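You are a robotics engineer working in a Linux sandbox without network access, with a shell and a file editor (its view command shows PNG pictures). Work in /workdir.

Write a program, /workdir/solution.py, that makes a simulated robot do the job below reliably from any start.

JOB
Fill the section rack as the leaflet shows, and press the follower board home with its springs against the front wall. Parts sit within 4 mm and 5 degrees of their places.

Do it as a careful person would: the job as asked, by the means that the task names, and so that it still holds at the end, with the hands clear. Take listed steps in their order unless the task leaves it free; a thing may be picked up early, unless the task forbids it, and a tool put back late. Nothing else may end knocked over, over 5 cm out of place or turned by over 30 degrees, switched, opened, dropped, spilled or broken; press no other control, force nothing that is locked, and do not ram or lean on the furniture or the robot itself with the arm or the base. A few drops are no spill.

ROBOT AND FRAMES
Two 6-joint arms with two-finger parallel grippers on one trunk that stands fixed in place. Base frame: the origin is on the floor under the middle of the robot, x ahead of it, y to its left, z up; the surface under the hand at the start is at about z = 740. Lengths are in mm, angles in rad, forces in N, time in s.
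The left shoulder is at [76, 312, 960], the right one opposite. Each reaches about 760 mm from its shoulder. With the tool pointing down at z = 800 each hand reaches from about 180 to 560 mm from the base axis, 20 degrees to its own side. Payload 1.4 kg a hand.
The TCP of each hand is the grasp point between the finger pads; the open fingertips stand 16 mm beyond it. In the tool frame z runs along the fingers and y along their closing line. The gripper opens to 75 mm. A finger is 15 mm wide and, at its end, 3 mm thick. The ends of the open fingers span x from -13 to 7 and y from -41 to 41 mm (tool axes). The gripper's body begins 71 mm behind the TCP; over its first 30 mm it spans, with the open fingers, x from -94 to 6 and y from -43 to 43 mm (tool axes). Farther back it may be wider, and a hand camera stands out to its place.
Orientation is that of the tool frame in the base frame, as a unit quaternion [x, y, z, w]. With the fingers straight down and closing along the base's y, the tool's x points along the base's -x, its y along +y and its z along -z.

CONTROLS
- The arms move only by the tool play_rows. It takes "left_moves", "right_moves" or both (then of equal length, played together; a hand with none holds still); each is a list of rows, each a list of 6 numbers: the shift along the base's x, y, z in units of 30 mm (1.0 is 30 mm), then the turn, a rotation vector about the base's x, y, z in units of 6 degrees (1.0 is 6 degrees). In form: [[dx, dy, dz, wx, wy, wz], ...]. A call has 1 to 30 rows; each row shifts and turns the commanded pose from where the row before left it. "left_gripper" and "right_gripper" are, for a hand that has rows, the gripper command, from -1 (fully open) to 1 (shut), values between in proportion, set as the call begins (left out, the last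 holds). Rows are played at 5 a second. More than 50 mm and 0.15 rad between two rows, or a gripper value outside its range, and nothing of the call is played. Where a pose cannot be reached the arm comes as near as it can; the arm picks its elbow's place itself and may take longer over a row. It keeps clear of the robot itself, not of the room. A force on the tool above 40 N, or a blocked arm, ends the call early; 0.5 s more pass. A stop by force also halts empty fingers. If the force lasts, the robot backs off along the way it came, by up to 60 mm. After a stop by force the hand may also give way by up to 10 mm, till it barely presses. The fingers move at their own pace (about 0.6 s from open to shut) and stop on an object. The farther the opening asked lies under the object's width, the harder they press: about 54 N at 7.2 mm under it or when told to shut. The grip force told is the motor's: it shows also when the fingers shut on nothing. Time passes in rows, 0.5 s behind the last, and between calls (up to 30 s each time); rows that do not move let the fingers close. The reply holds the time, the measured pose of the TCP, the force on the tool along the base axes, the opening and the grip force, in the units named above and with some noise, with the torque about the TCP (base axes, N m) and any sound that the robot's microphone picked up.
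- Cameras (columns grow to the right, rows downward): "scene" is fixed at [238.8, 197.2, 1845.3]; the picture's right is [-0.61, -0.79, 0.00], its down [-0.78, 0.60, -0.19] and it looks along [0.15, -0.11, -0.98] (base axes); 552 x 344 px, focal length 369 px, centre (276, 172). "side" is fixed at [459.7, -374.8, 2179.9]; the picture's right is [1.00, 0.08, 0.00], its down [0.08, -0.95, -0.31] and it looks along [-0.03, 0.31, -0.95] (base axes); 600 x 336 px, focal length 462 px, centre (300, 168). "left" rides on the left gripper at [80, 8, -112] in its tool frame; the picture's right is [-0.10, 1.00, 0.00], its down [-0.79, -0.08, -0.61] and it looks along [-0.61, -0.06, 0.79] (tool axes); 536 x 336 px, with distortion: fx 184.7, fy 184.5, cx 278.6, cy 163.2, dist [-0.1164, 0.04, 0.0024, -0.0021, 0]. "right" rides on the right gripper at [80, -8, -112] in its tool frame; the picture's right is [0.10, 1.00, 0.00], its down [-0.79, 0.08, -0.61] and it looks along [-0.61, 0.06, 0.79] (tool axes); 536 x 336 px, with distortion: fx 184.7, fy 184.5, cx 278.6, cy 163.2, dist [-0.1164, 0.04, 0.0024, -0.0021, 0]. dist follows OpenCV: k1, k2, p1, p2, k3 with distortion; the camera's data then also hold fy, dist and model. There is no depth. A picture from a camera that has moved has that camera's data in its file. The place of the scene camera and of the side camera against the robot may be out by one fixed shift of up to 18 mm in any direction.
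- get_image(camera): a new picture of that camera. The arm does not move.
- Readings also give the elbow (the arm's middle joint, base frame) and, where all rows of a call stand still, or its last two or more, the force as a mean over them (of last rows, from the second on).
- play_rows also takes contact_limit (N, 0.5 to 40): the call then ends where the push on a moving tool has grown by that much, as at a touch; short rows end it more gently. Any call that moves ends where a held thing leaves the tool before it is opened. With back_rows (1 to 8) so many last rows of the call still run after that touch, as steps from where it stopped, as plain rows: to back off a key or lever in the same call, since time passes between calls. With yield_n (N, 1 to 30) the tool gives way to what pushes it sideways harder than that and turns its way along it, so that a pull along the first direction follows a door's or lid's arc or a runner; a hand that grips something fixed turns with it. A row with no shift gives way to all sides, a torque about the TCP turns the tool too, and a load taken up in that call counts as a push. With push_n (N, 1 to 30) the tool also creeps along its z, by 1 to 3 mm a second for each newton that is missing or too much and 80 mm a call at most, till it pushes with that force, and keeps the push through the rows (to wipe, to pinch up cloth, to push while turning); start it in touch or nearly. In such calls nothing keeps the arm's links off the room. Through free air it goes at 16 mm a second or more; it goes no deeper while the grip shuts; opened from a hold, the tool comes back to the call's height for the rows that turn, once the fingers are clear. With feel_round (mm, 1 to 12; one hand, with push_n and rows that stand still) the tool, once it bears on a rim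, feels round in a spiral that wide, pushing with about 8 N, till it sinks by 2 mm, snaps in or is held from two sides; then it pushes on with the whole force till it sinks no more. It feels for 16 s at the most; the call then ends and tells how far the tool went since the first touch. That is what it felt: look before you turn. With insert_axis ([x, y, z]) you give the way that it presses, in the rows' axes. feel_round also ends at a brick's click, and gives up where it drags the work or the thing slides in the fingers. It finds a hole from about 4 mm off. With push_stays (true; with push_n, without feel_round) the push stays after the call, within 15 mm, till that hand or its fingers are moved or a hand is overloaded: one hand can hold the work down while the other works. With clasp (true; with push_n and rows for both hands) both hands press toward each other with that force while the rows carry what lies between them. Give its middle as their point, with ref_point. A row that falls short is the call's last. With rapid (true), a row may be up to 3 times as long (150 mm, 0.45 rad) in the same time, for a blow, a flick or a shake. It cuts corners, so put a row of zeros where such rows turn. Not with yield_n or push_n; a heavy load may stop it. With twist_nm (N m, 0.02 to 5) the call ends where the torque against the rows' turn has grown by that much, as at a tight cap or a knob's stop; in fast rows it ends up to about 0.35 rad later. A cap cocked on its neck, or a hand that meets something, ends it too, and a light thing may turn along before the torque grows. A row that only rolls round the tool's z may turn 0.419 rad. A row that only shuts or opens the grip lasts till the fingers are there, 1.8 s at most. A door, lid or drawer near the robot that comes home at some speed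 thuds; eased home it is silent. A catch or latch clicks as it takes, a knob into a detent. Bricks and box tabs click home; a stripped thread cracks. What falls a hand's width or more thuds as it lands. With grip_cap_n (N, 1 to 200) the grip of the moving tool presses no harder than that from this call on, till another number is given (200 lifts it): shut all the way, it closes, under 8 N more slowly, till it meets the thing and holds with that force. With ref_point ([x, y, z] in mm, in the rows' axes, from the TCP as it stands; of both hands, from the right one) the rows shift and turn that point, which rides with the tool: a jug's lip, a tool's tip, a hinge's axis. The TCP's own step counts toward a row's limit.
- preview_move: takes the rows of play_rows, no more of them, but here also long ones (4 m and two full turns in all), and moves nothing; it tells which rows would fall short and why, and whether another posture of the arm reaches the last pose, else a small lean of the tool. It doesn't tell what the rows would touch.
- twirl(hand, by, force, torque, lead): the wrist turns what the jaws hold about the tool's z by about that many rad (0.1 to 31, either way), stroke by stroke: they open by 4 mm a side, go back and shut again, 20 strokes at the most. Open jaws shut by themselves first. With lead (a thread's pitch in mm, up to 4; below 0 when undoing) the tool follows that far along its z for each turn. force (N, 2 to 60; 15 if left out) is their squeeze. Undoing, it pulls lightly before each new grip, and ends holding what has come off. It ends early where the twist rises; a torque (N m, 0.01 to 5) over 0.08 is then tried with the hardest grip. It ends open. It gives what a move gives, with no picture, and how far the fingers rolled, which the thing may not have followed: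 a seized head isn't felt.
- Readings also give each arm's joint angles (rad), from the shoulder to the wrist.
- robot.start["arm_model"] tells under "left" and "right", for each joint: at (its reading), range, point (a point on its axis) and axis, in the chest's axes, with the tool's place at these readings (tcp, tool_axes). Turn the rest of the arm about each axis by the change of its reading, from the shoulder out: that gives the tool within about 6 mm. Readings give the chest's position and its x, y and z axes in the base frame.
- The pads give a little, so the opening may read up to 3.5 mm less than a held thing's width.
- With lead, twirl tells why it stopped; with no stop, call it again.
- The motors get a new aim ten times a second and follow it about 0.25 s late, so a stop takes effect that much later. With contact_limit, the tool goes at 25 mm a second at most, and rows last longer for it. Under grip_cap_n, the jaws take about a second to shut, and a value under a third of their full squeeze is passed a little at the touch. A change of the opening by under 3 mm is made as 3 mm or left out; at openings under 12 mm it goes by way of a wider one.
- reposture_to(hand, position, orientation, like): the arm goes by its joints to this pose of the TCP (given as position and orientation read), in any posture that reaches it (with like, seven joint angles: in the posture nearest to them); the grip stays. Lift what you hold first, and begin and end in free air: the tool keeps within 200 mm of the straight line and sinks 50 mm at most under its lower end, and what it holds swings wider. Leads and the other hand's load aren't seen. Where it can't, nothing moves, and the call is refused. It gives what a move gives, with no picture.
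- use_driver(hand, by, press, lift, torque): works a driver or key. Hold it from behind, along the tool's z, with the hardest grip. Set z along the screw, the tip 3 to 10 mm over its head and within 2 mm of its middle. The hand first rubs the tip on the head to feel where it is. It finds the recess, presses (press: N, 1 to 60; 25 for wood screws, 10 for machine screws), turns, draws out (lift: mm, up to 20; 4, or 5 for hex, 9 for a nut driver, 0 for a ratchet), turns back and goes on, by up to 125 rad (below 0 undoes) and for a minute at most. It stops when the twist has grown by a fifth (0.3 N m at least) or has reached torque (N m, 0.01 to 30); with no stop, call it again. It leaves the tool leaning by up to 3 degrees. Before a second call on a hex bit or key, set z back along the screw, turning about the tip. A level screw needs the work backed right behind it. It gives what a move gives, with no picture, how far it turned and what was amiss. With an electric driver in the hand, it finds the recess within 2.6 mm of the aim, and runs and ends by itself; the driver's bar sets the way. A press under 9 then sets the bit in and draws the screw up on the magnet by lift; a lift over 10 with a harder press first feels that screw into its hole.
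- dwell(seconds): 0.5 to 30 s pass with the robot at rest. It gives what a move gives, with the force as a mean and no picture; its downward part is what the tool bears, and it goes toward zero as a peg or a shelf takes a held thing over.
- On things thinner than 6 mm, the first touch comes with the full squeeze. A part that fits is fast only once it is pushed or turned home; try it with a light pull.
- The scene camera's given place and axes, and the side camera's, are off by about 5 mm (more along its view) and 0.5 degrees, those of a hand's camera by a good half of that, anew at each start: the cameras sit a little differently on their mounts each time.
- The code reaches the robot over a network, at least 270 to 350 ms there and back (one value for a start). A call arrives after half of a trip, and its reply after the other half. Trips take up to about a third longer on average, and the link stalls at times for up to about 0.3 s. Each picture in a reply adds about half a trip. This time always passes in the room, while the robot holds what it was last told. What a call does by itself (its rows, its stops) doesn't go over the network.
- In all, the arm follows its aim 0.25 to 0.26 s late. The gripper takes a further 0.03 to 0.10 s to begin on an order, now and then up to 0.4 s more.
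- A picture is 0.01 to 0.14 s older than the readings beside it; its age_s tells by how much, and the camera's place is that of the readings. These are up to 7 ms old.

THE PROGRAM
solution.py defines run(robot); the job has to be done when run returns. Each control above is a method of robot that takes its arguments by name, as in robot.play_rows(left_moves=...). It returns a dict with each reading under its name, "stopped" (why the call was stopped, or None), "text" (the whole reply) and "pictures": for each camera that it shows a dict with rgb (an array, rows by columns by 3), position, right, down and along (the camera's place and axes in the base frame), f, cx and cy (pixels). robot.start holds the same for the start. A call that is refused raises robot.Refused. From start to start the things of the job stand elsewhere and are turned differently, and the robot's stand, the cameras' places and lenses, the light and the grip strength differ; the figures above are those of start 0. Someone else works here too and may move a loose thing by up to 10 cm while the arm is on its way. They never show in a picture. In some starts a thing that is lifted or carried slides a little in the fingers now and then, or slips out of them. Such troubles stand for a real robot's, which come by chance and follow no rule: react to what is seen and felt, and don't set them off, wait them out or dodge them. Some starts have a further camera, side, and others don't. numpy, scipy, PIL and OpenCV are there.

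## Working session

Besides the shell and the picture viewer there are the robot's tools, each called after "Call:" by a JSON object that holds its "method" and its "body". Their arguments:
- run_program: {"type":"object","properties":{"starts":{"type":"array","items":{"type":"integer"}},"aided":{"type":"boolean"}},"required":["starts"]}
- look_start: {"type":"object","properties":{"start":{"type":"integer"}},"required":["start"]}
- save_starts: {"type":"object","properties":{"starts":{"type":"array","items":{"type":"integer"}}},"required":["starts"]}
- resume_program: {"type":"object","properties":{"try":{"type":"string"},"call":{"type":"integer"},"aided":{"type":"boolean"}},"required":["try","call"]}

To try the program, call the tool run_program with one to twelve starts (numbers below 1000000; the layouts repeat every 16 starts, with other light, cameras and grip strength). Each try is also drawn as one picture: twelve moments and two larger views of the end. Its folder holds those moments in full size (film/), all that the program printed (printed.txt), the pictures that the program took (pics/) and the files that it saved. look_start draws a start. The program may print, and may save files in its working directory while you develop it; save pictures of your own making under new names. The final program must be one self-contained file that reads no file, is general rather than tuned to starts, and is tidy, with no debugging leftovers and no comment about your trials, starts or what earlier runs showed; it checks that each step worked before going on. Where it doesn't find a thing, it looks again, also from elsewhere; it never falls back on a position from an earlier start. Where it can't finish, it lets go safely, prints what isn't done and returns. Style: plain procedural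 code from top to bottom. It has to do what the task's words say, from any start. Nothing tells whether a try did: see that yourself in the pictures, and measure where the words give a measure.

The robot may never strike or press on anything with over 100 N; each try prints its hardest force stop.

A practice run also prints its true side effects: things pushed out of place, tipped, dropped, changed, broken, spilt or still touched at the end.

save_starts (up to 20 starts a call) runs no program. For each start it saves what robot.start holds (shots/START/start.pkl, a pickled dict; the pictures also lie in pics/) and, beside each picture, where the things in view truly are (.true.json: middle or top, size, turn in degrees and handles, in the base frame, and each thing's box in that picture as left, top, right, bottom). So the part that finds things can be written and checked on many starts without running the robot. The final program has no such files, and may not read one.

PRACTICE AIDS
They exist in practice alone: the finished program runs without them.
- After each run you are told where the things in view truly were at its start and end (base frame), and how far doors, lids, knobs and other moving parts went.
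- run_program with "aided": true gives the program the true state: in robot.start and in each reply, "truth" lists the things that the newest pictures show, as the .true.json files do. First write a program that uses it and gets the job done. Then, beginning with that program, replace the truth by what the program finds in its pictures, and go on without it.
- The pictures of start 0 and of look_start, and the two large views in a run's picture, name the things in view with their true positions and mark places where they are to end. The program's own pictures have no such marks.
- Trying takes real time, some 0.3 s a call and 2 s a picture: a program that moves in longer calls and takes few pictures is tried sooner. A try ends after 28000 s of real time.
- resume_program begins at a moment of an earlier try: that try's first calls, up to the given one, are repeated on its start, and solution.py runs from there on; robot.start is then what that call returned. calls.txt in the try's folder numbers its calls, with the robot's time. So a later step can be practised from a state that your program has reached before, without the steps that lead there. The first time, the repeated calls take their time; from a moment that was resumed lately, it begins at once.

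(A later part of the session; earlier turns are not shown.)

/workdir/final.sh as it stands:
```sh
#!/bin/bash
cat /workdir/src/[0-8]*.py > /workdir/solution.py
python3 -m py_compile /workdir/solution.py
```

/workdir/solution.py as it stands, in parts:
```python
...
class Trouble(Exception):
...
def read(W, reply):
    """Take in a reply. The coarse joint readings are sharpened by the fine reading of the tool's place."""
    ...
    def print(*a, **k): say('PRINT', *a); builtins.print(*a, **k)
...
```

```bash
cd /workdir && cat src/35_search.py
```

```text
# ---------------------------------------------------------------- finding things

CELL = 2.0
AREA = np.stack(np.meshgrid(np.arange(100, 868, CELL), np.arange(-640, 640, CELL)), -1)
COUNT = {'separator': 3, 'section': 8, 'follower': 1}
APART = {'rack': (0, 0), 'separator': (123, 11), 'follower': (118, 15), 'section': (54, 24), 'tipped section': (54, 24)}
MIDDLE = shift(z=HEIGHT['section'] / 2)
COMB = grid(-39, 39, 0, 0, -39, 39, 26)


def edges_in(image, faint):
    """A picture's edges as numbers under 1 with the doubled direction of their slope as phase."""
    step = ((cv2.Sobel(image, -1, 1, 0) + 1j * cv2.Sobel(image, -1, 0, 1)) ** 2).sum(-1)
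    return step / (np.abs(step) + faint ** 2)


def likeness(W, views, kind, poses, mm=1.2):
    """How well the edges of a thing at each of many poses lie on those of the views, blurred by so much."""
    points, along, total = SHAPES[kind]['points'][::2], SHAPES[kind]['along'][::2], 0
    for view in views:
        M = inverse(eye_of(W, view)) @ poses
        X = apply(M, points).reshape(-1, 3)
        uv, D = project(view, X)
        way = np.einsum('nij,nj->ni', D, (along @ M[:, :3, :3].swapaxes(1, 2)).reshape(-1, 3)) @ [1, 1j]
        blur = mm * view['focal'][0] / np.linalg.norm(X[::50], axis=1).mean()
        edges = gaussian_filter(edges_in(view['image'], 45), blur) * view['free']
        match = -(pixels_at(edges, uv) * np.conj(way / (np.abs(way) + 0.1)) ** 2).real * (X[:, 2] > 20)
        total = total + match.reshape(len(poses), -1).mean(1)
    return total


def apart(kind, poses, M):
    """How far the corners of a thing at each of the poses are from where they are at M."""
    x, y = HALF[kind]
    corners = [(x, y, 0), (-x, -y, 0), (x, -y, HEIGHT[kind]), (-x, y, HEIGHT[kind])]
    return np.linalg.norm(apply(poses, corners) - apply(M, corners), axis=-1).max(-1)


def likeliest(W, views, kind, poses):
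    """The numbers of up to three poses that match the views best and differ from each other."""
    scores, found = likeness(W, views, kind, poses), []
    least = 0.85 * scores.max()
    while len(found) < 3 and scores.max() > least:
        found.append(scores.argmax())
        scores[apart(kind, poses, poses[found[-1]]) < 7] = -np.inf
    return found


def edge_map(W, views, kind):
    """Edges at the height of a thing's top, summed over views, with their doubled direction as phase.

    A separator's top is a thin light line."""
    points = np.c_[AREA.reshape(-1, 2), np.full(AREA.size // 2, FOOT[kind] + HEIGHT[kind])]
    edges, cover = 0, 0
    for view in views:
        X = apply(inverse(eye_of(W, view)), points)
        uv = project(view, X)[0]
        sharp = np.clip((620 - np.linalg.norm(X, axis=1)) / 200, 0, 1) * (X[:, 2] > 20) * is_free(view, uv)
        uv, sharp = uv.reshape(AREA.shape).astype(np.float32), sharp.reshape(AREA.shape[:2])
        image = cv2.remap(view['image'], uv[..., 0], uv[..., 1], cv2.INTER_LINEAR)
        found = edges_in(image, 90)
        if kind == 'separator':
            red, line = image[..., 0], 0
            for way in np.exp(1j * np.arange(8) * np.pi / 8):
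                sides = [cv2.warpAffine(red, np.c_[np.eye(2), [d * way.real, d * way.imag]], red.shape[::-1]) for d in (-2, 2)]
                line = line + np.maximum(red - np.maximum(*sides), 0) * way ** 2
            found = 0.5 * found + line / (np.abs(line) + 12)
        edges, cover = edges + sharp * found, cover + sharp
    return edges / (cover + 1)


def footprint(kind, M, margin):
    """The cells of the search area that a thing covers."""
    return (np.abs((AREA - M[:2, 3]) @ M[:2, :2]) < np.add(HALF[kind], margin)).all(-1)


def candidates(W, views, kind, count, blur=0.5):
    """The (score, pose) where the top of a further standing thing best matches the views."""
    edges = gaussian_filter(edge_map(W, views, kind), blur).astype(np.complex64)
    for thing in W['things']:
        edges[footprint(thing['kind'], pose_of(W, thing), 4)] = 0
    shape = sampled(kind, CELL)
    top = (shape['style'] == TOP) & (shape['points'][:, 2] == HEIGHT[kind])
    points, along = shape['points'][top], shape['along'][top]
    weight = np.ones(len(points)) / len(points)
    if kind == 'separator':
        # a mere line must end where the board does
        beyond = np.array([(s * x, 0, 0) for s in (-1, 1) for x in np.arange(120, 160, CELL)])
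        points, along = np.r_[points, beyond], np.r_[along, 0 * beyond + [1, 0, 0]]
        weight = np.r_[weight, np.full(len(beyond), -0.7 / len(beyond))]
    edges, best, yaws = fft2(edges), np.zeros(edges.shape), np.zeros(edges.shape)
    for yaw in np.arange(0, 90 if kind == 'rack' else 180, 4 if 'section' in kind else 1.5):
        cells, way = np.round(apply(turn(z=yaw), points) / CELL).astype(int), apply(turn(z=yaw), along)
        template = np.zeros(edges.shape, np.complex64)
        np.add.at(template, (cells[:, 1], cells[:, 0]), -weight * (way[:, 0] + 1j * way[:, 1]) ** 2)
        score = ifft2(edges * np.conj(fft2(template))).real
        best, yaws = np.maximum(best, score), np.where(score > best, yaw, yaws)
    found = []
    for _ in range(count):
        at = np.unravel_index(best.argmax(), best.shape)
        found.append((best[at], shift(*AREA[at], FOOT[kind]) @ turn(z=yaws[at])))
        best[footprint(kind, found[-1][1], APART[kind])] = 0
    return found


def trial_fit(W, views, kind, M, spread):
    """The pose, count of edge points and share of matched ones that views give a further thing at about M."""
    trial = fork(W)
    thing = add_thing(trial, kind, M, spread)
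    dx, _, seen = fit(trial, views, [thing], np.zeros(len(trial['cov'])), (8, 5, 3, 2.5, 2))
    return M @ twist(dx[thing['at']]), *seen[0]


def best_guess(W, views, guesses):
    """The (kind, pose, share) of that guess whose edges match the views best. A tipped section needs a clear lead."""
    results = []
    for kind, M in guesses:
        _, count, share = trial_fit(W, views, kind, M, standing(kind, 1, 0.3) * (1 if kind == 'rack' else 3))
        results.append((merit([(count, share)]) * (0.8 if kind == 'tipped section' else 1), kind, M, share))
    return max(results, key=lambda result: result[0])[1:]


def find_rack(W, views):
    """Find the rack with cameras that are still far off, and calibrate them on it."""
    seeds = []
    for view in views:
        for _, M in candidates(W, [view], 'rack', 2, 2.0):
            for angle in (0, 90):
                trial = fork(W)
                rack = add_thing(trial, 'rack', M @ turn(z=angle), standing('rack', 40, 5))
                seeds.append((update(trial, [view], [rack]), view, trial))
    _, first, trial = max(seeds, key=lambda seed: seed[0])
    rack, shown = rack_of(trial), set()
    rest = [view for view in views if view is not first]
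    rest.sort(key=lambda view: (view['hand'] != first['hand'], -len(edge_points(trial, view, [rack], 0 * trial['cov'][0])[0])))
    for view in rest:
        if update(trial, [view], [rack], 6 if view['hand'] in shown else 24) > 100:
            shown.add(view['hand'])
    if len(shown) < 2:
        return False
    # only the slots tell the rack's front from its back
    M = best_guess(dict(trial, things=[]), views, [('rack', rack['pose'] @ turn(z=angle)) for angle in (0, 180)])[1]
    put_at(trial, rack, M, standing('rack', 1, 0.3))
    W.update(trial)
    return True


def shown_in(W, views, things):
    """Take views one by one into the estimate, and tell which things any of them shows well."""
    shown = []
    for view in views:
        update(W, [view], things, 2)
        shown += [t for t in things if is_seen(t, 0.6) and t not in shown]
    return shown


def find_rack_again(W, views):
    """Look for the rack at its last place and then all over the table. It may have parts in it."""
    rack = rack_of(W)
    for M in [rack['pose']] + [M for _, M in candidates(dict(W, things=[]), views, 'rack', 3, 1.5)]:
        trial = fork(W)
        M = M @ turn(z=90 * round(yaw_of(inverse(M) @ rack['pose']) / 90))
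        moved_to(trial, rack_of(trial), M, standing('rack', 4, 2))
        dx, _, seen = fit(trial, views, [rack_of(trial)], np.zeros(len(W['cov'])), (10, 7, 5, 3, 2.5, 2))
        if seen[0][1] > 0.55:
            moved_to(W, rack, M @ twist(dx[rack['at']]), standing('rack', 2, 1))
            return True
    return False


def boxes_of(things):
    return [(SHAPES[t['kind']]['boxes'], t['pose']) for t in things]


def spring_sign(W, views, M):
    """How clearly the views show two dark springs on the -y face of a follower at M; below 0 on a plain face."""
    springs = apply(M, [(x, -13, z) for x in (-66, 66) for z in (55, 65, 75)])
    board = apply(M, [(x, -5.5, z) for x in (-25, 25) for z in (55, 65, 75)])
    ratios = []
    for view in views:
        eye = eye_of(W, view)
        if apply(inverse(M), [eye[:3, 3]])[0, 1] < -60:
            red, shown = [], True
            for points in (springs, board):
                X = apply(inverse(eye), points)
                uv = project(view, X)[0].astype(np.float32)
                red.append(cv2.remap(view['image'], uv[None, :, 0], uv[None, :, 1], cv2.INTER_LINEAR)[0, :, 0])
                shown = shown & (X[:, 2] > 20) & is_free(view, uv) & ~is_hidden(points, eye[:3, 3], boxes_of(W['things']))
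            ratios += list((red[0] / (red[1] + 1))[shown])
    return 0.8 - np.median(ratios) if len(ratios) > 3 else 0.0


def guesses_for(W, views, kind, M):
    """The (kind, pose) that a part may have whose top has been found; the top alone doesn't tell how it is turned."""
    if kind == 'follower':
        return [(kind, max(M, M @ turn(z=180), key=lambda N: spring_sign(W, views, N)))]
    return [('section', M), ('tipped section', M)]


def missing(W, kind):
    part = kind.split()[-1]
    return COUNT[part] - sum(t['kind'].endswith(part) for t in W['things'])


def parts_of(W, views, kind):
    """The (kind, pose) of further standing parts. Their other edges must bear their tops out, unless they are thin."""
    for score, M in candidates(W, views, kind, missing(W, kind) + 3):
        if kind == 'separator':
            yield from [(kind, M)] * int(score > 0.29)
        elif gap(M[None, :3, 3], 'rack', rack_of(W)['pose']) > 15:
            found, M, share = best_guess(W, views, guesses_for(W, views, kind, M))
            yield from [(found, M)] * int(score + share > 0.86)


def comb_at(W, view, points):
    """How much a view shows the yellow of a comb at points."""
    X = apply(inverse(eye_of(W, view)), points)
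    uv = project(view, X)[0]
    red, green, blue = np.log(pixels_at(view['image'], uv) + 5).T
    return np.clip((1.5 * green - blue - 0.5 * red - 0.17) / 0.1, 0, 1) * (red > green) * (X[:, 2] > 20) * is_free(view, uv)


def comb_spots(W, views, count):
    """Points over the table where the views agree best on a comb that is none of the loose parts'."""
    points, votes, spots = grid(150, 750, -640, 640, TABLE + 24, TABLE + 180, 14), 0, []
    for view in views:
        yellow = comb_at(W, view, points)
        yellow[yellow > 0] *= ~is_hidden(points[yellow > 0], eye_of(W, view)[:3, 3], boxes_of(loose(W)), np.inf)
        votes = votes + yellow
    for _ in range(count):
        spots.append(points[votes.argmax()])
        votes[np.linalg.norm(points - spots[-1], axis=1) < 75] = 0
    return spots


def comb_likeness(W, views, middles):
    """How well the views show a comb at each of many poses, where its own frame and other things let them."""
    points, total = apply(middles, COMB).reshape(-1, 3), 0
    for view in views:
        eye = eye_of(W, view)[:3, 3]
        ray = (eye - middles[:, None, :3, 3]) @ middles[:, :3, :3] - COMB
        framed = np.abs(COMB + ray * 24 / np.abs(ray[..., 1:2])).max(-1).ravel() < 51
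        yellow = comb_at(W, view, points)
        total = total + np.where(framed, yellow - 0.3, -0.3 * yellow) * ~is_hidden(points, eye, boxes_of(W['things']))
    return total.reshape(len(middles), -1).mean(1)


def scattered(W, poses, count, mm, degrees):
    """So many poses in all, drawn at random around the given ones."""
    moves = W['random'].normal(size=(count, 6)) * spread_of(mm, mm, mm, degrees, degrees, degrees)
    M = about(0, moves[:, 3]) @ about(1, moves[:, 4]) @ about(2, moves[:, 5])
    M[:, :3, 3] = moves[:, :3]
    return np.resize(poses, M.shape) @ M


def tumbled(W, views, spot):
    """The pose of a section near a spot, turned any way, that matches the nearest views best."""
    views = [view for view in views if is_free(view, project(view, apply(inverse(eye_of(W, view)), [spot]))[0])]
    views = sorted(views, key=lambda view: np.linalg.norm(eye_of(W, view)[:3, 3] - spot))[:10]
    W = dict(W, things=[t for t in W['things'] if gap([spot], t['kind'], t['pose']) < 110])
    middles = scattered(W, shift(*spot), 8000, 25, 180)
    middles = middles[np.argsort(comb_likeness(W, views, middles))[-40:]]
    for size in (1, 0.8, 0.6, 0.45, 0.3, 0.2):
        middles = np.r_[middles, scattered(W, middles, 500, 8 * size, 12 * size)]
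        edges = likeness(W, views, 'leaning section', middles @ inverse(MIDDLE), 5 * size)
        middles = middles[np.argsort(comb_likeness(W, views, middles) + 2 * edges)[-12:]]
    return middles[-1] @ inverse(MIDDLE)


def as_it_rests(M):
    """The (kind, pose) of a fallen section at M whose own z is most nearly up."""
    flips = [MIDDLE @ turn(x, y) @ inverse(MIDDLE) for x, y in product((0, 180), repeat=2)]
    return max(((kind, M @ flip @ inverse(LIES[kind][0])) for kind in LIES for flip in flips), key=lambda rest: rest[1][2, 2])


def find_fallen(W, views):
    """Look for a section that lies or leans somewhere, be it on the rack or in it. Returns whether one is found."""
    known, spread, found = [middle_of(t['kind'], t['pose']) for t in W['things']], spread_of(3, 3, 3, 3, 3, 2), []
    seeds = [tumbled(W, views, spot) for spot in comb_spots(W, views, 3)]
    # in a cell of the rack only its top shows
    seeds += [shift(z=RACK_FLOOR) @ M for _, M in candidates(dict(W, things=W['things'][1:]), views, 'section', 3)]
    for M, angle in product(seeds, (0, 90)):
        M = M @ MIDDLE @ turn(y=angle) @ inverse(MIDDLE)
        for _ in range(2):
            M, count, share = trial_fit(W, views, 'leaning section', M, spread)
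        if share > 0.56 and count > 250 and np.linalg.norm(known[1:] - middle_of('section', M), axis=1).min() > 22:
            found.append((share, M))
    if found:
        shown_in(W, views, [add_thing(W, *as_it_rests(max(found, key=lambda result: result[0])[1]), spread)])
    return bool(found)


def find_parts(W, views):
    """Find anew all parts that aren't at their places. Returns whether none is missing."""
    forget(W, loose(W))
    for kind in ('section', 'follower', 'separator', 'tipped section'):
        found = list(islice(parts_of(W, views, kind), missing(W, kind)))
        things = [add_thing(W, kind, M, standing(kind, 4, 2)) for kind, M in found]
        if things and kind != 'separator':
            shown_in(W, views, things)
    while missing(W, 'section') and find_fallen(W, views):
        pass
    return not any(missing(W, kind) for kind in COUNT)
```

```bash
cd /workdir && cat src/60_plan.py
```

```text
# ---------------------------------------------------------------- places and grasps

SEAT = {'section': RACK_FLOOR, 'separator': 16.0, 'follower': RACK_FLOOR}
SEPARATOR_TOP = SEAT['separator'] + HEIGHT['separator']
ROWS = (SLOTS[0] + 25.7, SLOTS[1] + 25.7, SLOTS[2] + 25.7, SLOTS[2] - 25.4)
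COLUMNS = (-54.3, 54.3)
# The leaflet's order; the places of one step may be filled in any order.
STEPS = ([('separator', [shift(0, y, SEAT['separator'])]) for y in SLOTS]
         + [('section', [shift(x, y, SEAT['section']) for x in COLUMNS]) for y in ROWS]
         + [('follower', [shift(0, -97.5, SEAT['follower'])])])
TIP = {'section': 5.0, 'separator': 4.0, 'follower': 2.5}


def pinch(x, y, z, heading, lean, tilt=0, depth=0):
    """The tool in a thing's frame, with its fingertips so deep past a point. It leans about its closing line."""
    return shift(x, y, z) @ turn(z=heading) @ turn(x=tilt) @ turn(y=lean) @ DOWN @ shift(z=depth - 16)


def grasp_set(width, grasps):
    poses, costs = zip(*grasps)
    return {'width': width, 'poses': np.array(poses), 'costs': np.array(costs, float)}


def top_grasps(kind, width, depth, aside, tilts, span):
    """Grasps across a part's top edge that keep the fingers within a span of its middle."""
    grasps = []
    for heading, lean, tilt, along in product((0, 180), range(-35, 36, 5), tilts, (0, -0.5, 0.5, -1, 1)):
        M = pinch(along * aside, 0, HEIGHT[kind] - 1.5, heading, lean, tilt, depth + width / 2 * abs(np.sin(np.radians(tilt))))
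        points = apply(M, hand_points(width))
        if np.abs(points[points[:, 2] < HEIGHT[kind] + 3, 0]).max() < span:
            grasps.append((M, (lean / 25) ** 2 + (tilt / 9) ** 2 + 0.7 * along ** 2))
    return grasp_set(width, grasps)


def wall_grasps():
    """Grasps on a side wall of a section, slanting down into either face, with the inner finger clear of rails and comb."""
    grasps, lying = [], shift(z=TABLE)
    for x, s, lean in product((-52.5, 52.5), (1, -1), range(36, 73, 6)):
        M = pinch(x, -13, 52, 90 * s, -lean * s)
        if clearance(apply(lying @ LIES['lying section'][0] @ M, hand_points(21)), [('lying section', lying)]) > 3:
            grasps += [(turn(z=face) @ M, 3 + ((lean - 50) / 20) ** 2) for face in (0, 180)]
    return grasp_set(3.0, grasps)


# The frames of a fallen section in which a rail is its top.
LIES = {'leaning section': [np.eye(4)],
        'lying section': [turn(z=angle) @ shift(0, -54, 24) @ turn(x=-90) for angle in (0, 180)],
        'tipped section': [turn(z=angle) @ shift(-54, 0, 54) @ turn(y=90) for angle in (0, 180)]}
TOPS = {'section': top_grasps('section', 2 * NOTCH, 17, 15, (0, -5, 5, -10, 10, -18, 18), 29),
        'separator': top_grasps('separator', 2.0, 20, 50, (0,), 110),
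        'follower': top_grasps('follower', 10.0, 12, 25, (0,), 55),
        'tipped section': top_grasps('tipped section', 48.0, 10, 15, (0, -10, 10), 40),
        'lying section': grasp_set(3.0, [(turn(z=side) @ pinch(52.5, 0, rim - 1.5, heading, lean, 0, 14), (lean / 25) ** 2)
                                         for side, rim in zip((0, 90, 180, 270), (48, 24 + NOTCH) * 2)
                                         for heading, lean in product((90, -90), range(-30, 31, 15))])}
TOPS['leaning section'] = TOPS['section']
# In the rack there is room for the fingertips only.
NIPS = dict(TOPS, section=top_grasps('section', 2 * NOTCH, 8, 15, (0, -5, 5, -10, 10), 29))
WALLS = wall_grasps()
SHOULDERS = grasp_set(48.0, [(turn(z=end) @ pinch(52.5, 0, 95, 90 - 90 * s, lean * s, 0, 12), 2 + ((lean - 45) / 20) ** 2)
                             for end, s, lean in product((0, 180), (1, -1), range(25, 66, 10))])
ENDS = grasp_set(10.0, [(turn(z=end) @ pinch(x, 0, HEIGHT['follower'] - 1.5, 90 - 90 * s, lean * s, 0, 15), (x / 50) ** 2)
                        for end, s, x, lean in product((0, 180), (1, -1), (90, 96), (45, 55))])
# The middles of the rack's rims, each with its y toward the inside.
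RIM_FRAMES = [turn(z=side) @ shift(0, -out, RACK_HEIGHT) for side, out in ((0, 119.5), (90, 115), (180, 119.5), (270, 115))]
RIMS = grasp_set(11.5, [(rim @ pinch(0, 0, 0, heading, lean, 0, 18), (lean / 20) ** 2)
                        for rim, heading, lean in product(RIM_FRAMES, (0, 180), (0, -15, 15))])
PUSHES = grasp_set(75.0, [(pinch(0, -14, 0, heading, lean, 0, 15), (lean / 20) ** 2)
                          for heading, lean in product((90, -90), (0, -10, 10))])


def posed(kind, place, x, y, height, tip_x=0.0, tip_y=0.0):
    """A pose beside a place in the rack, tipped about the rack's axes, with its lowest corner at a height."""
    M = turn(x=tip_x) @ turn(y=tip_y)
    low = apply(M, foot_points(kind))[:, 2].min()
    return shift(place[0, 3] + x, place[1, 3] + y, height - low) @ M @ pose(place[:3, :3])


def neighbours(W, place):
    return [t for t in placed(W) if t['place'][1, 3] == place[1, 3] and t['place'][0, 3] != place[0, 3]]


def low_end(W, hand, place):
    """The sign of the rack's x at the end that goes in first: the one at a neighbour, or at a side wall, or the nearer one."""
    x = -place[0, 3] if neighbours(W, place) else place[0, 3]
    return np.sign(x or apply(inverse(rack_of(W)['pose']), [shoulder(hand)])[0, 0])


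def arrival(W, hand, kind, place):
    return posed(kind, place, 0, 0, RACK_HEIGHT + 20, 0, TIP[kind] * low_end(W, hand, place))


def open_places(W, places):
    return [M for M in places if not any(np.allclose(M[:3, 3], t['place'][:3, 3]) for t in placed(W))]


# ---------------------------------------------------------------- choosing what to do
# A way is a thing, a hand, a grasp and a goal, with a cost that grows as the arm loses its sureness.

def strain(W, hand, tools, bent):
    """The cost of being near a joint's end or the body, or of an elbow bent by less than so many degrees, at the worst pose."""
    q = joints_for(hand, W['cal'][hand], np.array(tools))
    spare, elbow, room = np.degrees(slack(q).min(0)), np.degrees(q[..., 2].min(0)), body_room(hand, q).min(0)
    cost = 0.6 * np.maximum(0, 9 - spare) + (np.maximum(0, bent - elbow) / 8) ** 2 + 0.2 * np.maximum(0, 20 - room)
    return np.where((spare > 2.5) & (room > 2), cost, np.inf)


def picking(W, hand, tools):
    return strain(W, hand, [tools, tools @ shift(z=-40), shift(z=25) @ tools], 48)


def placing(W, rack, hand, kind, place, grasps):
    poses = [place, arrival(W, hand, kind, place), posed(kind, place, 0, 0, SEPARATOR_TOP)]
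    poses += [posed(kind, place, 0, 0, SEPARATOR_TOP, 8)] * (kind == 'section')
    return strain(W, hand, [rack @ M @ grasps for M in poses], 62)


def spins(kind, places):
    return [place @ turn(z=angle) for place in places for angle in ((0,) if kind == 'follower' else (0, 180))]


def solids_but(W, thing):
    return [(t['kind'], t['pose']) for t in W['things'] if t is not thing and not t['hand']]


def best_of(costs, count):
    return [k for k in np.argsort(costs)[:count] if np.isfinite(costs[k])]


def has_room(W, way, M):
    """Whether the open hand and the wrist can come down to the grasp on the thing at M, and leave it again."""
    at, solids = M @ way['grasp'], solids_but(W, way['thing'])
    tools = np.array([at, at @ shift(z=-20), at @ shift(z=-40), shift(z=30) @ at @ shift(z=-40)])
    return (clearance(apply(tools, [-WRIST_TO_TCP]), solids).min() > WRIST_RADIUS
            and clearance(apply(tools, hand_points(way['width'] + way['spare'])), solids).min() > way['spare'] / 3 - 4)


def ways_with(thing, hand, grasps, costs, count, spare=18, **more):
    """The cheapest ways to take a thing with one of a set of grasps, the fingers opened so much wider than it."""
    return [dict(more, cost=costs[k], thing=thing, hand=hand, grasp=grasps['poses'][k], width=grasps['width'], spare=spare)
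            for k in best_of(costs, count)]


def cheapest(ways):
    return sorted(ways, key=lambda way: way['cost'])


def picks(W, thing):
    """Ways to take a loose part that have room."""
    kind, ways = thing['kind'], []
    sets = [TOPS[kind]] * int(thing['pose'][2, 2] > 0.75)
    if kind == 'section':
        sets.append(SHOULDERS if abs(thing['pose'][2, 0]) > 0.7 else WALLS)
    for hand, grasps in product(free_hands(W), sets):
        costs = grasps['costs'] + picking(W, hand, thing['pose'] @ grasps['poses'])
        roomy = ways_with(thing, hand, grasps, costs, 24) + ways_with(thing, hand, grasps, costs + 3, 24, 10)
        ways += list(islice((way for way in roomy if has_room(W, way, thing['pose'])), 8))
    return ways


def release_height(W, thing, place, grasp, opening, tip=0):
    """The lowest height in the rack at which the fingers have room to let go of a part, or None."""
    heights = np.arange(place[2, 3], 36)
    tools = np.array([rack_of(W)['pose'] @ posed(thing['kind'], place, 0, 0, height, tip) @ grasp for height in heights])
    fits = clearance(apply(tools, hand_points(opening)), solids_but(W, thing)) > 1
    return heights[fits.argmax()] if fits.any() else None


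def ways_in(W, rack, kind, places, count):
    """The cheapest ways to bring a loose part of a kind to one of the places."""
    things, grasps, ways = loose(W, kind), TOPS[kind], []
    for hand in HANDS:
        taking = [grasps['costs'] + picking(W, hand, thing['pose'] @ grasps['poses']) for thing in things]
        for place in spins(kind, places):
            put = placing(W, rack, hand, kind, place, grasps['poses'])
            for thing, pick in zip(things, taking):
                ways += ways_with(thing, hand, grasps, pick + put, count, goal=place)
    return cheapest(ways)


def best_way_in(W, kind, places):
    for way in ways_in(W, rack_of(W)['pose'], kind, places, 12):
        if (has_room(W, way, way['thing']['pose'])
                and release_height(W, way['thing'], way['goal'], way['grasp'], way['width'] + 4) is not None):
            return way
    return None


def best_place(W, thing, places):
    """The (cost, place) that suits the hold on a thing best."""
    rack, kind, hold = rack_of(W)['pose'], thing['kind'], inverse(thing['pose'])
    return min(((placing(W, rack, thing['hand'], kind, M, hold), M) for M in spins(kind, places)), key=lambda pair: pair[0])


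def easiest_hold(W, rack, kind, places, hands=HANDS):
    """The (cost, hand, grasp) that suits one of the places best, wherever the part may come from."""
    grasps = TOPS[kind]
    holds = [(grasps['costs'] + placing(W, rack, hand, kind, place, grasps['poses']), hand)
             for hand, place in product(hands, places)]
    costs, hand = min(holds, key=lambda hold: hold[0].min())
    return costs.min(), hand, grasps['poses'][costs.argmin()]


def free_spots(W, thing, keep_out):
    """Poses on the known part of the table where a thing stands well clear of everything else, and the toll to get there."""
    (low, high), M = W['table'], thing['home'] if thing['hand'] else thing['pose']
    spots = np.array([shift(*p) for p in grid(low[0], high[0], low[1], high[1], TABLE, TABLE)])
    spots = (spots[:, None] @ about(2, np.radians(yaw_of(M) + np.arange(0, 360, 15)))).reshape(-1, 4, 4)
    feet = apply(spots, foot_points(thing['kind']))
    borne = apply(spots, foot_points(thing['kind']) * [0.6, 0.6, 1])[..., :2]
    free = ((borne > low) & (borne < high)).all((1, 2))
    for solid in solids_but(W, thing) + W['stands'] + keep_out:
        free[free] = gap(feet[free], *solid) > 18
    spots = spots[free]
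    return spots, np.linalg.norm(spots[:, :3, 3] - M[:3, 3], axis=1) / 150 + (3 - (spots * M)[:, :3, :3].sum((1, 2))) / 2


def best_move(W, things, keep_out, next_hold=None):
    """The cheapest way to stand one of the things on a free spot, from which a hand can take it with a next grasp."""
    ways = []
    for thing in things:
        spots, toll = free_spots(W, thing, keep_out)
        if next_hold:
            toll = toll + 2 * picking(W, next_hold[0], spots @ next_hold[1])
        spots, toll = spots[best_of(toll, 5000)], toll[best_of(toll, 5000)]
        for way in picks(W, thing):
            costs = way['cost'] + toll + picking(W, way['hand'], spots @ way['grasp'])
            ways += [dict(way, cost=costs[n], goal=spots[n]) for n in best_of(costs, 500)]
    for way in cheapest(ways):
        if all(has_room(W, dict(way, grasp=grasp, spare=18), way['goal']) for grasp in [way['grasp'], *(next_hold or ())[1:]]):
            return way
    return None


def best_spot(W, thing):
    """A free spot for a held section, not the same one each time, or None."""
    spots, toll = free_spots(W, thing, [])
    way = {'thing': thing, 'grasp': inverse(thing['pose']), 'width': thing['width'], 'spare': 18}
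    costs = toll + picking(W, thing['hand'], spots @ way['grasp']) + W['random'].uniform(0, 1, len(spots))
    return next((spots[n] for n in best_of(costs, 500) if has_room(W, way, spots[n])), None)


def best_righting(W, things):
    """The cheapest way to stand a fallen one of the things up, or else to lay it where a slanting hand can do so."""
    ways, fallen = [], [thing for thing in things if thing['kind'] in LIES]
    for thing, lie in [(thing, lie) for thing in fallen for lie in LIES[thing['kind']]]:
        trial = fork(W)
        section = trial['things'][W['things'].index(thing)]
        section.update(kind='section', pose=thing['pose'] @ lie)
        way = best_move(trial, [section], [])
        ways += [dict(way, thing=thing, lie=lie)] if way else []
    for thing, hand in product([] if ways else fallen, HANDS):
        slanting = LIES[thing['kind']][0] @ (SHOULDERS if thing['kind'] == 'tipped section' else WALLS)['poses']
        way = best_move(W, [thing], [], (hand, slanting[np.abs(slanting[:, 2, 2] + 0.7).argmin()]))
        ways += [way] if way else []
    return min(ways, key=lambda way: way['cost'], default=None)


def best_takeover(W, thing, giver, hold, places):
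    """The cheapest way for the other hand to take a board, at a spot in the air, that the giver has in a hold."""
    hand, kind, grasps, ways = other(giver), thing['kind'], TOPS[thing['kind']], []
    spots = np.array([shift(*p) for p in grid(240, 440, -160, 160, CEILING + 15, CEILING + 15)])
    spots = (spots[:, None] @ about(2, np.radians(range(0, 360, 15)))).reshape(-1, 4, 4)
    giving, points = picking(W, giver, spots @ hold), hand_points(grasps['width'] + 18)
    room = cKDTree(apply(hold, points)).query(apply(grasps['poses'], points))[0].min(1)
    for place in spins(kind, places):
        costs = grasps['costs'] + placing(W, rack_of(W)['pose'], hand, kind, place, grasps['poses'])
        for way in ways_with(thing, hand, grasps, np.where(room > 35, costs + 100 / (room + 1), np.inf), 6):
            toll = giving + picking(W, hand, spots @ way['grasp'])
            ways += [dict(way, cost=way['cost'] + toll[n], goal=spots[n]) for n in best_of(toll, 1)]
    return min(ways, key=lambda way: way['cost'], default=None)


def best_offer(W, thing, places):
    """The cheapest way to take the follower by an end, so that the other hand can take it over."""
    ways = []
    for hand in HANDS:
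        for way in ways_with(thing, hand, ENDS, ENDS['costs'] + picking(W, hand, thing['pose'] @ ENDS['poses']), 24):
            taking = has_room(W, way, thing['pose']) and best_takeover(W, thing, hand, way['grasp'], places)
            ways += [dict(way, cost=way['cost'] + taking['cost'], goal=taking['goal'])] if taking else []
    return min(ways, key=lambda way: way['cost'], default=None)


def best_regrasp(W, thing):
    """The cheapest way to take a part in the rack by its top again. Little play for the fingertips counts against it."""
    grasps, ways = NIPS[thing['kind']], []
    for hand, spare in product(HANDS, (3.5, 6, 10)):
        costs = grasps['costs'] + sum(picking(W, hand, M @ grasps['poses'])
                                      for M in (thing['pose'], rack_of(W)['pose'] @ thing['place']))
        points = hand_points(grasps['width'] + spare)
        tips = apply(thing['pose'] @ grasps['poses'], points[points[:, 2] > 10])
        play = np.clip(clearance(tips, solids_but(W, thing)), 0.1, spare / 2)
        ways += ways_with(thing, hand, grasps, costs + 10 / play + W['random'].uniform(0, 1, len(costs)), 20, spare)
    return next((way for way in cheapest(ways) if has_room(W, way, thing['pose'])), None)


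def in_the_way(W, goal):
    """The ground that the rack sweeps on its way to a goal, and the loose things that it would hit or shut in."""
    swept, trial, blockers = [('rack', M) for M in between(rack_of(W)['pose'], goal, 20)], fork(W), []
    rack_of(trial)['pose'] = goal
    for thing, copy in zip(loose(W), loose(trial)):
        gaps = [gap(apply(thing['pose'], foot_points(thing['kind'])), *solid) for solid in swept]
        if min(gaps) < 7 or (gaps[-1] < 40 and not any(way['cost'] < 8 for way in picks(trial, copy)) and picks(W, thing)):
            blockers.append(thing)
    return swept, blockers


def rack_cost(W, rack):
    """What it costs to fill the open places with the rack at a pose."""
    costs = []
    for kind, places in STEPS:
        for place in open_places(W, places) if loose(W, kind) else []:
            left, right = (min(easiest_hold(W, rack, kind, [place], [hand])[0], 20) for hand in HANDS)
            if kind == 'section':
                costs.append(0.9 * min(left, right) + 0.1 * max(left, right))
            else:
                ways = ways_in(W, rack, kind, [place], 1)
                costs.append(ways[0]['cost'] if ways else min(left, right) + (5 if kind == 'follower' else 30))
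    return max(costs, default=0) + 0.1 * sum(costs)


def best_rack_move(W):
    """The way to drag the rack that pays best, or None if it may stay. Sections may be in that way."""
    rack, grasps = rack_of(W), RIMS
    best, least = None, rack_cost(W, rack['pose']) - 1
    for dx, dy in product(range(0, -161, -20), range(-60, 61, 20)):
        goal = shift(dx, dy) @ rack['pose']
        cost = np.hypot(dx, dy) / 35
        if cost < least and apply(goal, foot_points('rack'))[:, 0].min() > max(W['table'][0][0] - 30, 215):
            cost += rack_cost(W, goal)
            blockers = in_the_way(W, goal)[1] if cost < least else []
            cost += sum(1.5 if t['kind'] == 'section' else np.inf for t in blockers)
            if cost < least:
                best, least = goal, cost
    ways = []
    for hand in free_hands(W) if best is not None else []:
        costs = grasps['costs'] + sum(picking(W, hand, M @ grasps['poses']) for M in (rack['pose'], best))
        # a pull from the front keeps the rack straight
        costs += (rack['pose'] @ grasps['poses'])[:, 0, 3] / 50
        ways += ways_with(rack, hand, grasps, costs, 10, goal=best)
    return next((way for way in cheapest(ways) if has_room(W, way, rack['pose'])), None)


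def best_push(W, home):
    """The way to push the rack square to one of its nearer walls until it is just short of its home, or None if it is near."""
    rack, ways = rack_of(W), []
    rims = [rim for rim in RIM_FRAMES if (rack['pose'] @ rim)[0, 1] > -0.5]
    distances = [(home - rack['pose'])[:, 3] @ (rack['pose'] @ rim)[:, 1] for rim in rims]
    distance, rim = max(distances), rims[np.argmax(distances)]
    if distance < 25:
        return None
    goal, grasps = rack['pose'] @ shift(*rim[:3, 1] * distance), dict(PUSHES, poses=rim @ PUSHES['poses'])
    for hand in HANDS:
        costs = grasps['costs'] + sum(picking(W, hand, M @ grasps['poses']) for M in (rack['pose'], goal))
        ways += ways_with(rack, hand, grasps, costs, 1, goal=goal, clear=shift(*rim[:3, 1] * -10))
    need(ways, 'no hand can push the rack back')
    return cheapest(ways)[0]
```

```bash
cd /workdir && cp -r src src_v14 && ./final.sh && cp solution.py solution_v14.py && wc solution.py && awk 'length>128' solution.py | wc -l && python3 - <<'E'
import re,ast
s=open('solution.py').read(); t=ast.parse(s)
names=[n.name for n in t.body if isinstance(n,(ast.FunctionDef,ast.ClassDef))]
for n in t.body:
    if isinstance(n,ast.Assign):
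        names+=[x.id for tg in n.targets for x in ast.walk(tg) if isinstance(x,ast.Name)]
print([n for n in names if len(re.findall(r'\b'+n+r'\b',s))<2])
print(re.findall(r'open\(|pickle|truth|imwrite|debug',s))
for f in t.body:
    if isinstance(f,ast.FunctionDef):
        used={x.id for x in ast.walk(f) if isinstance(x,ast.Name) and isinstance(x.ctx,ast.Load)}
        un=[a.arg for a in f.args.args if a.arg not in used]+[x.id for x in ast.walk(f) if isinstance(x,ast.Name) and isinstance(x.ctx,ast.Store) and x.id not in used and x.id!='_']
        if un: print(f.name,un)
E
```

```text
  2198  14300 103286 solution.py
0
[]
[]
```

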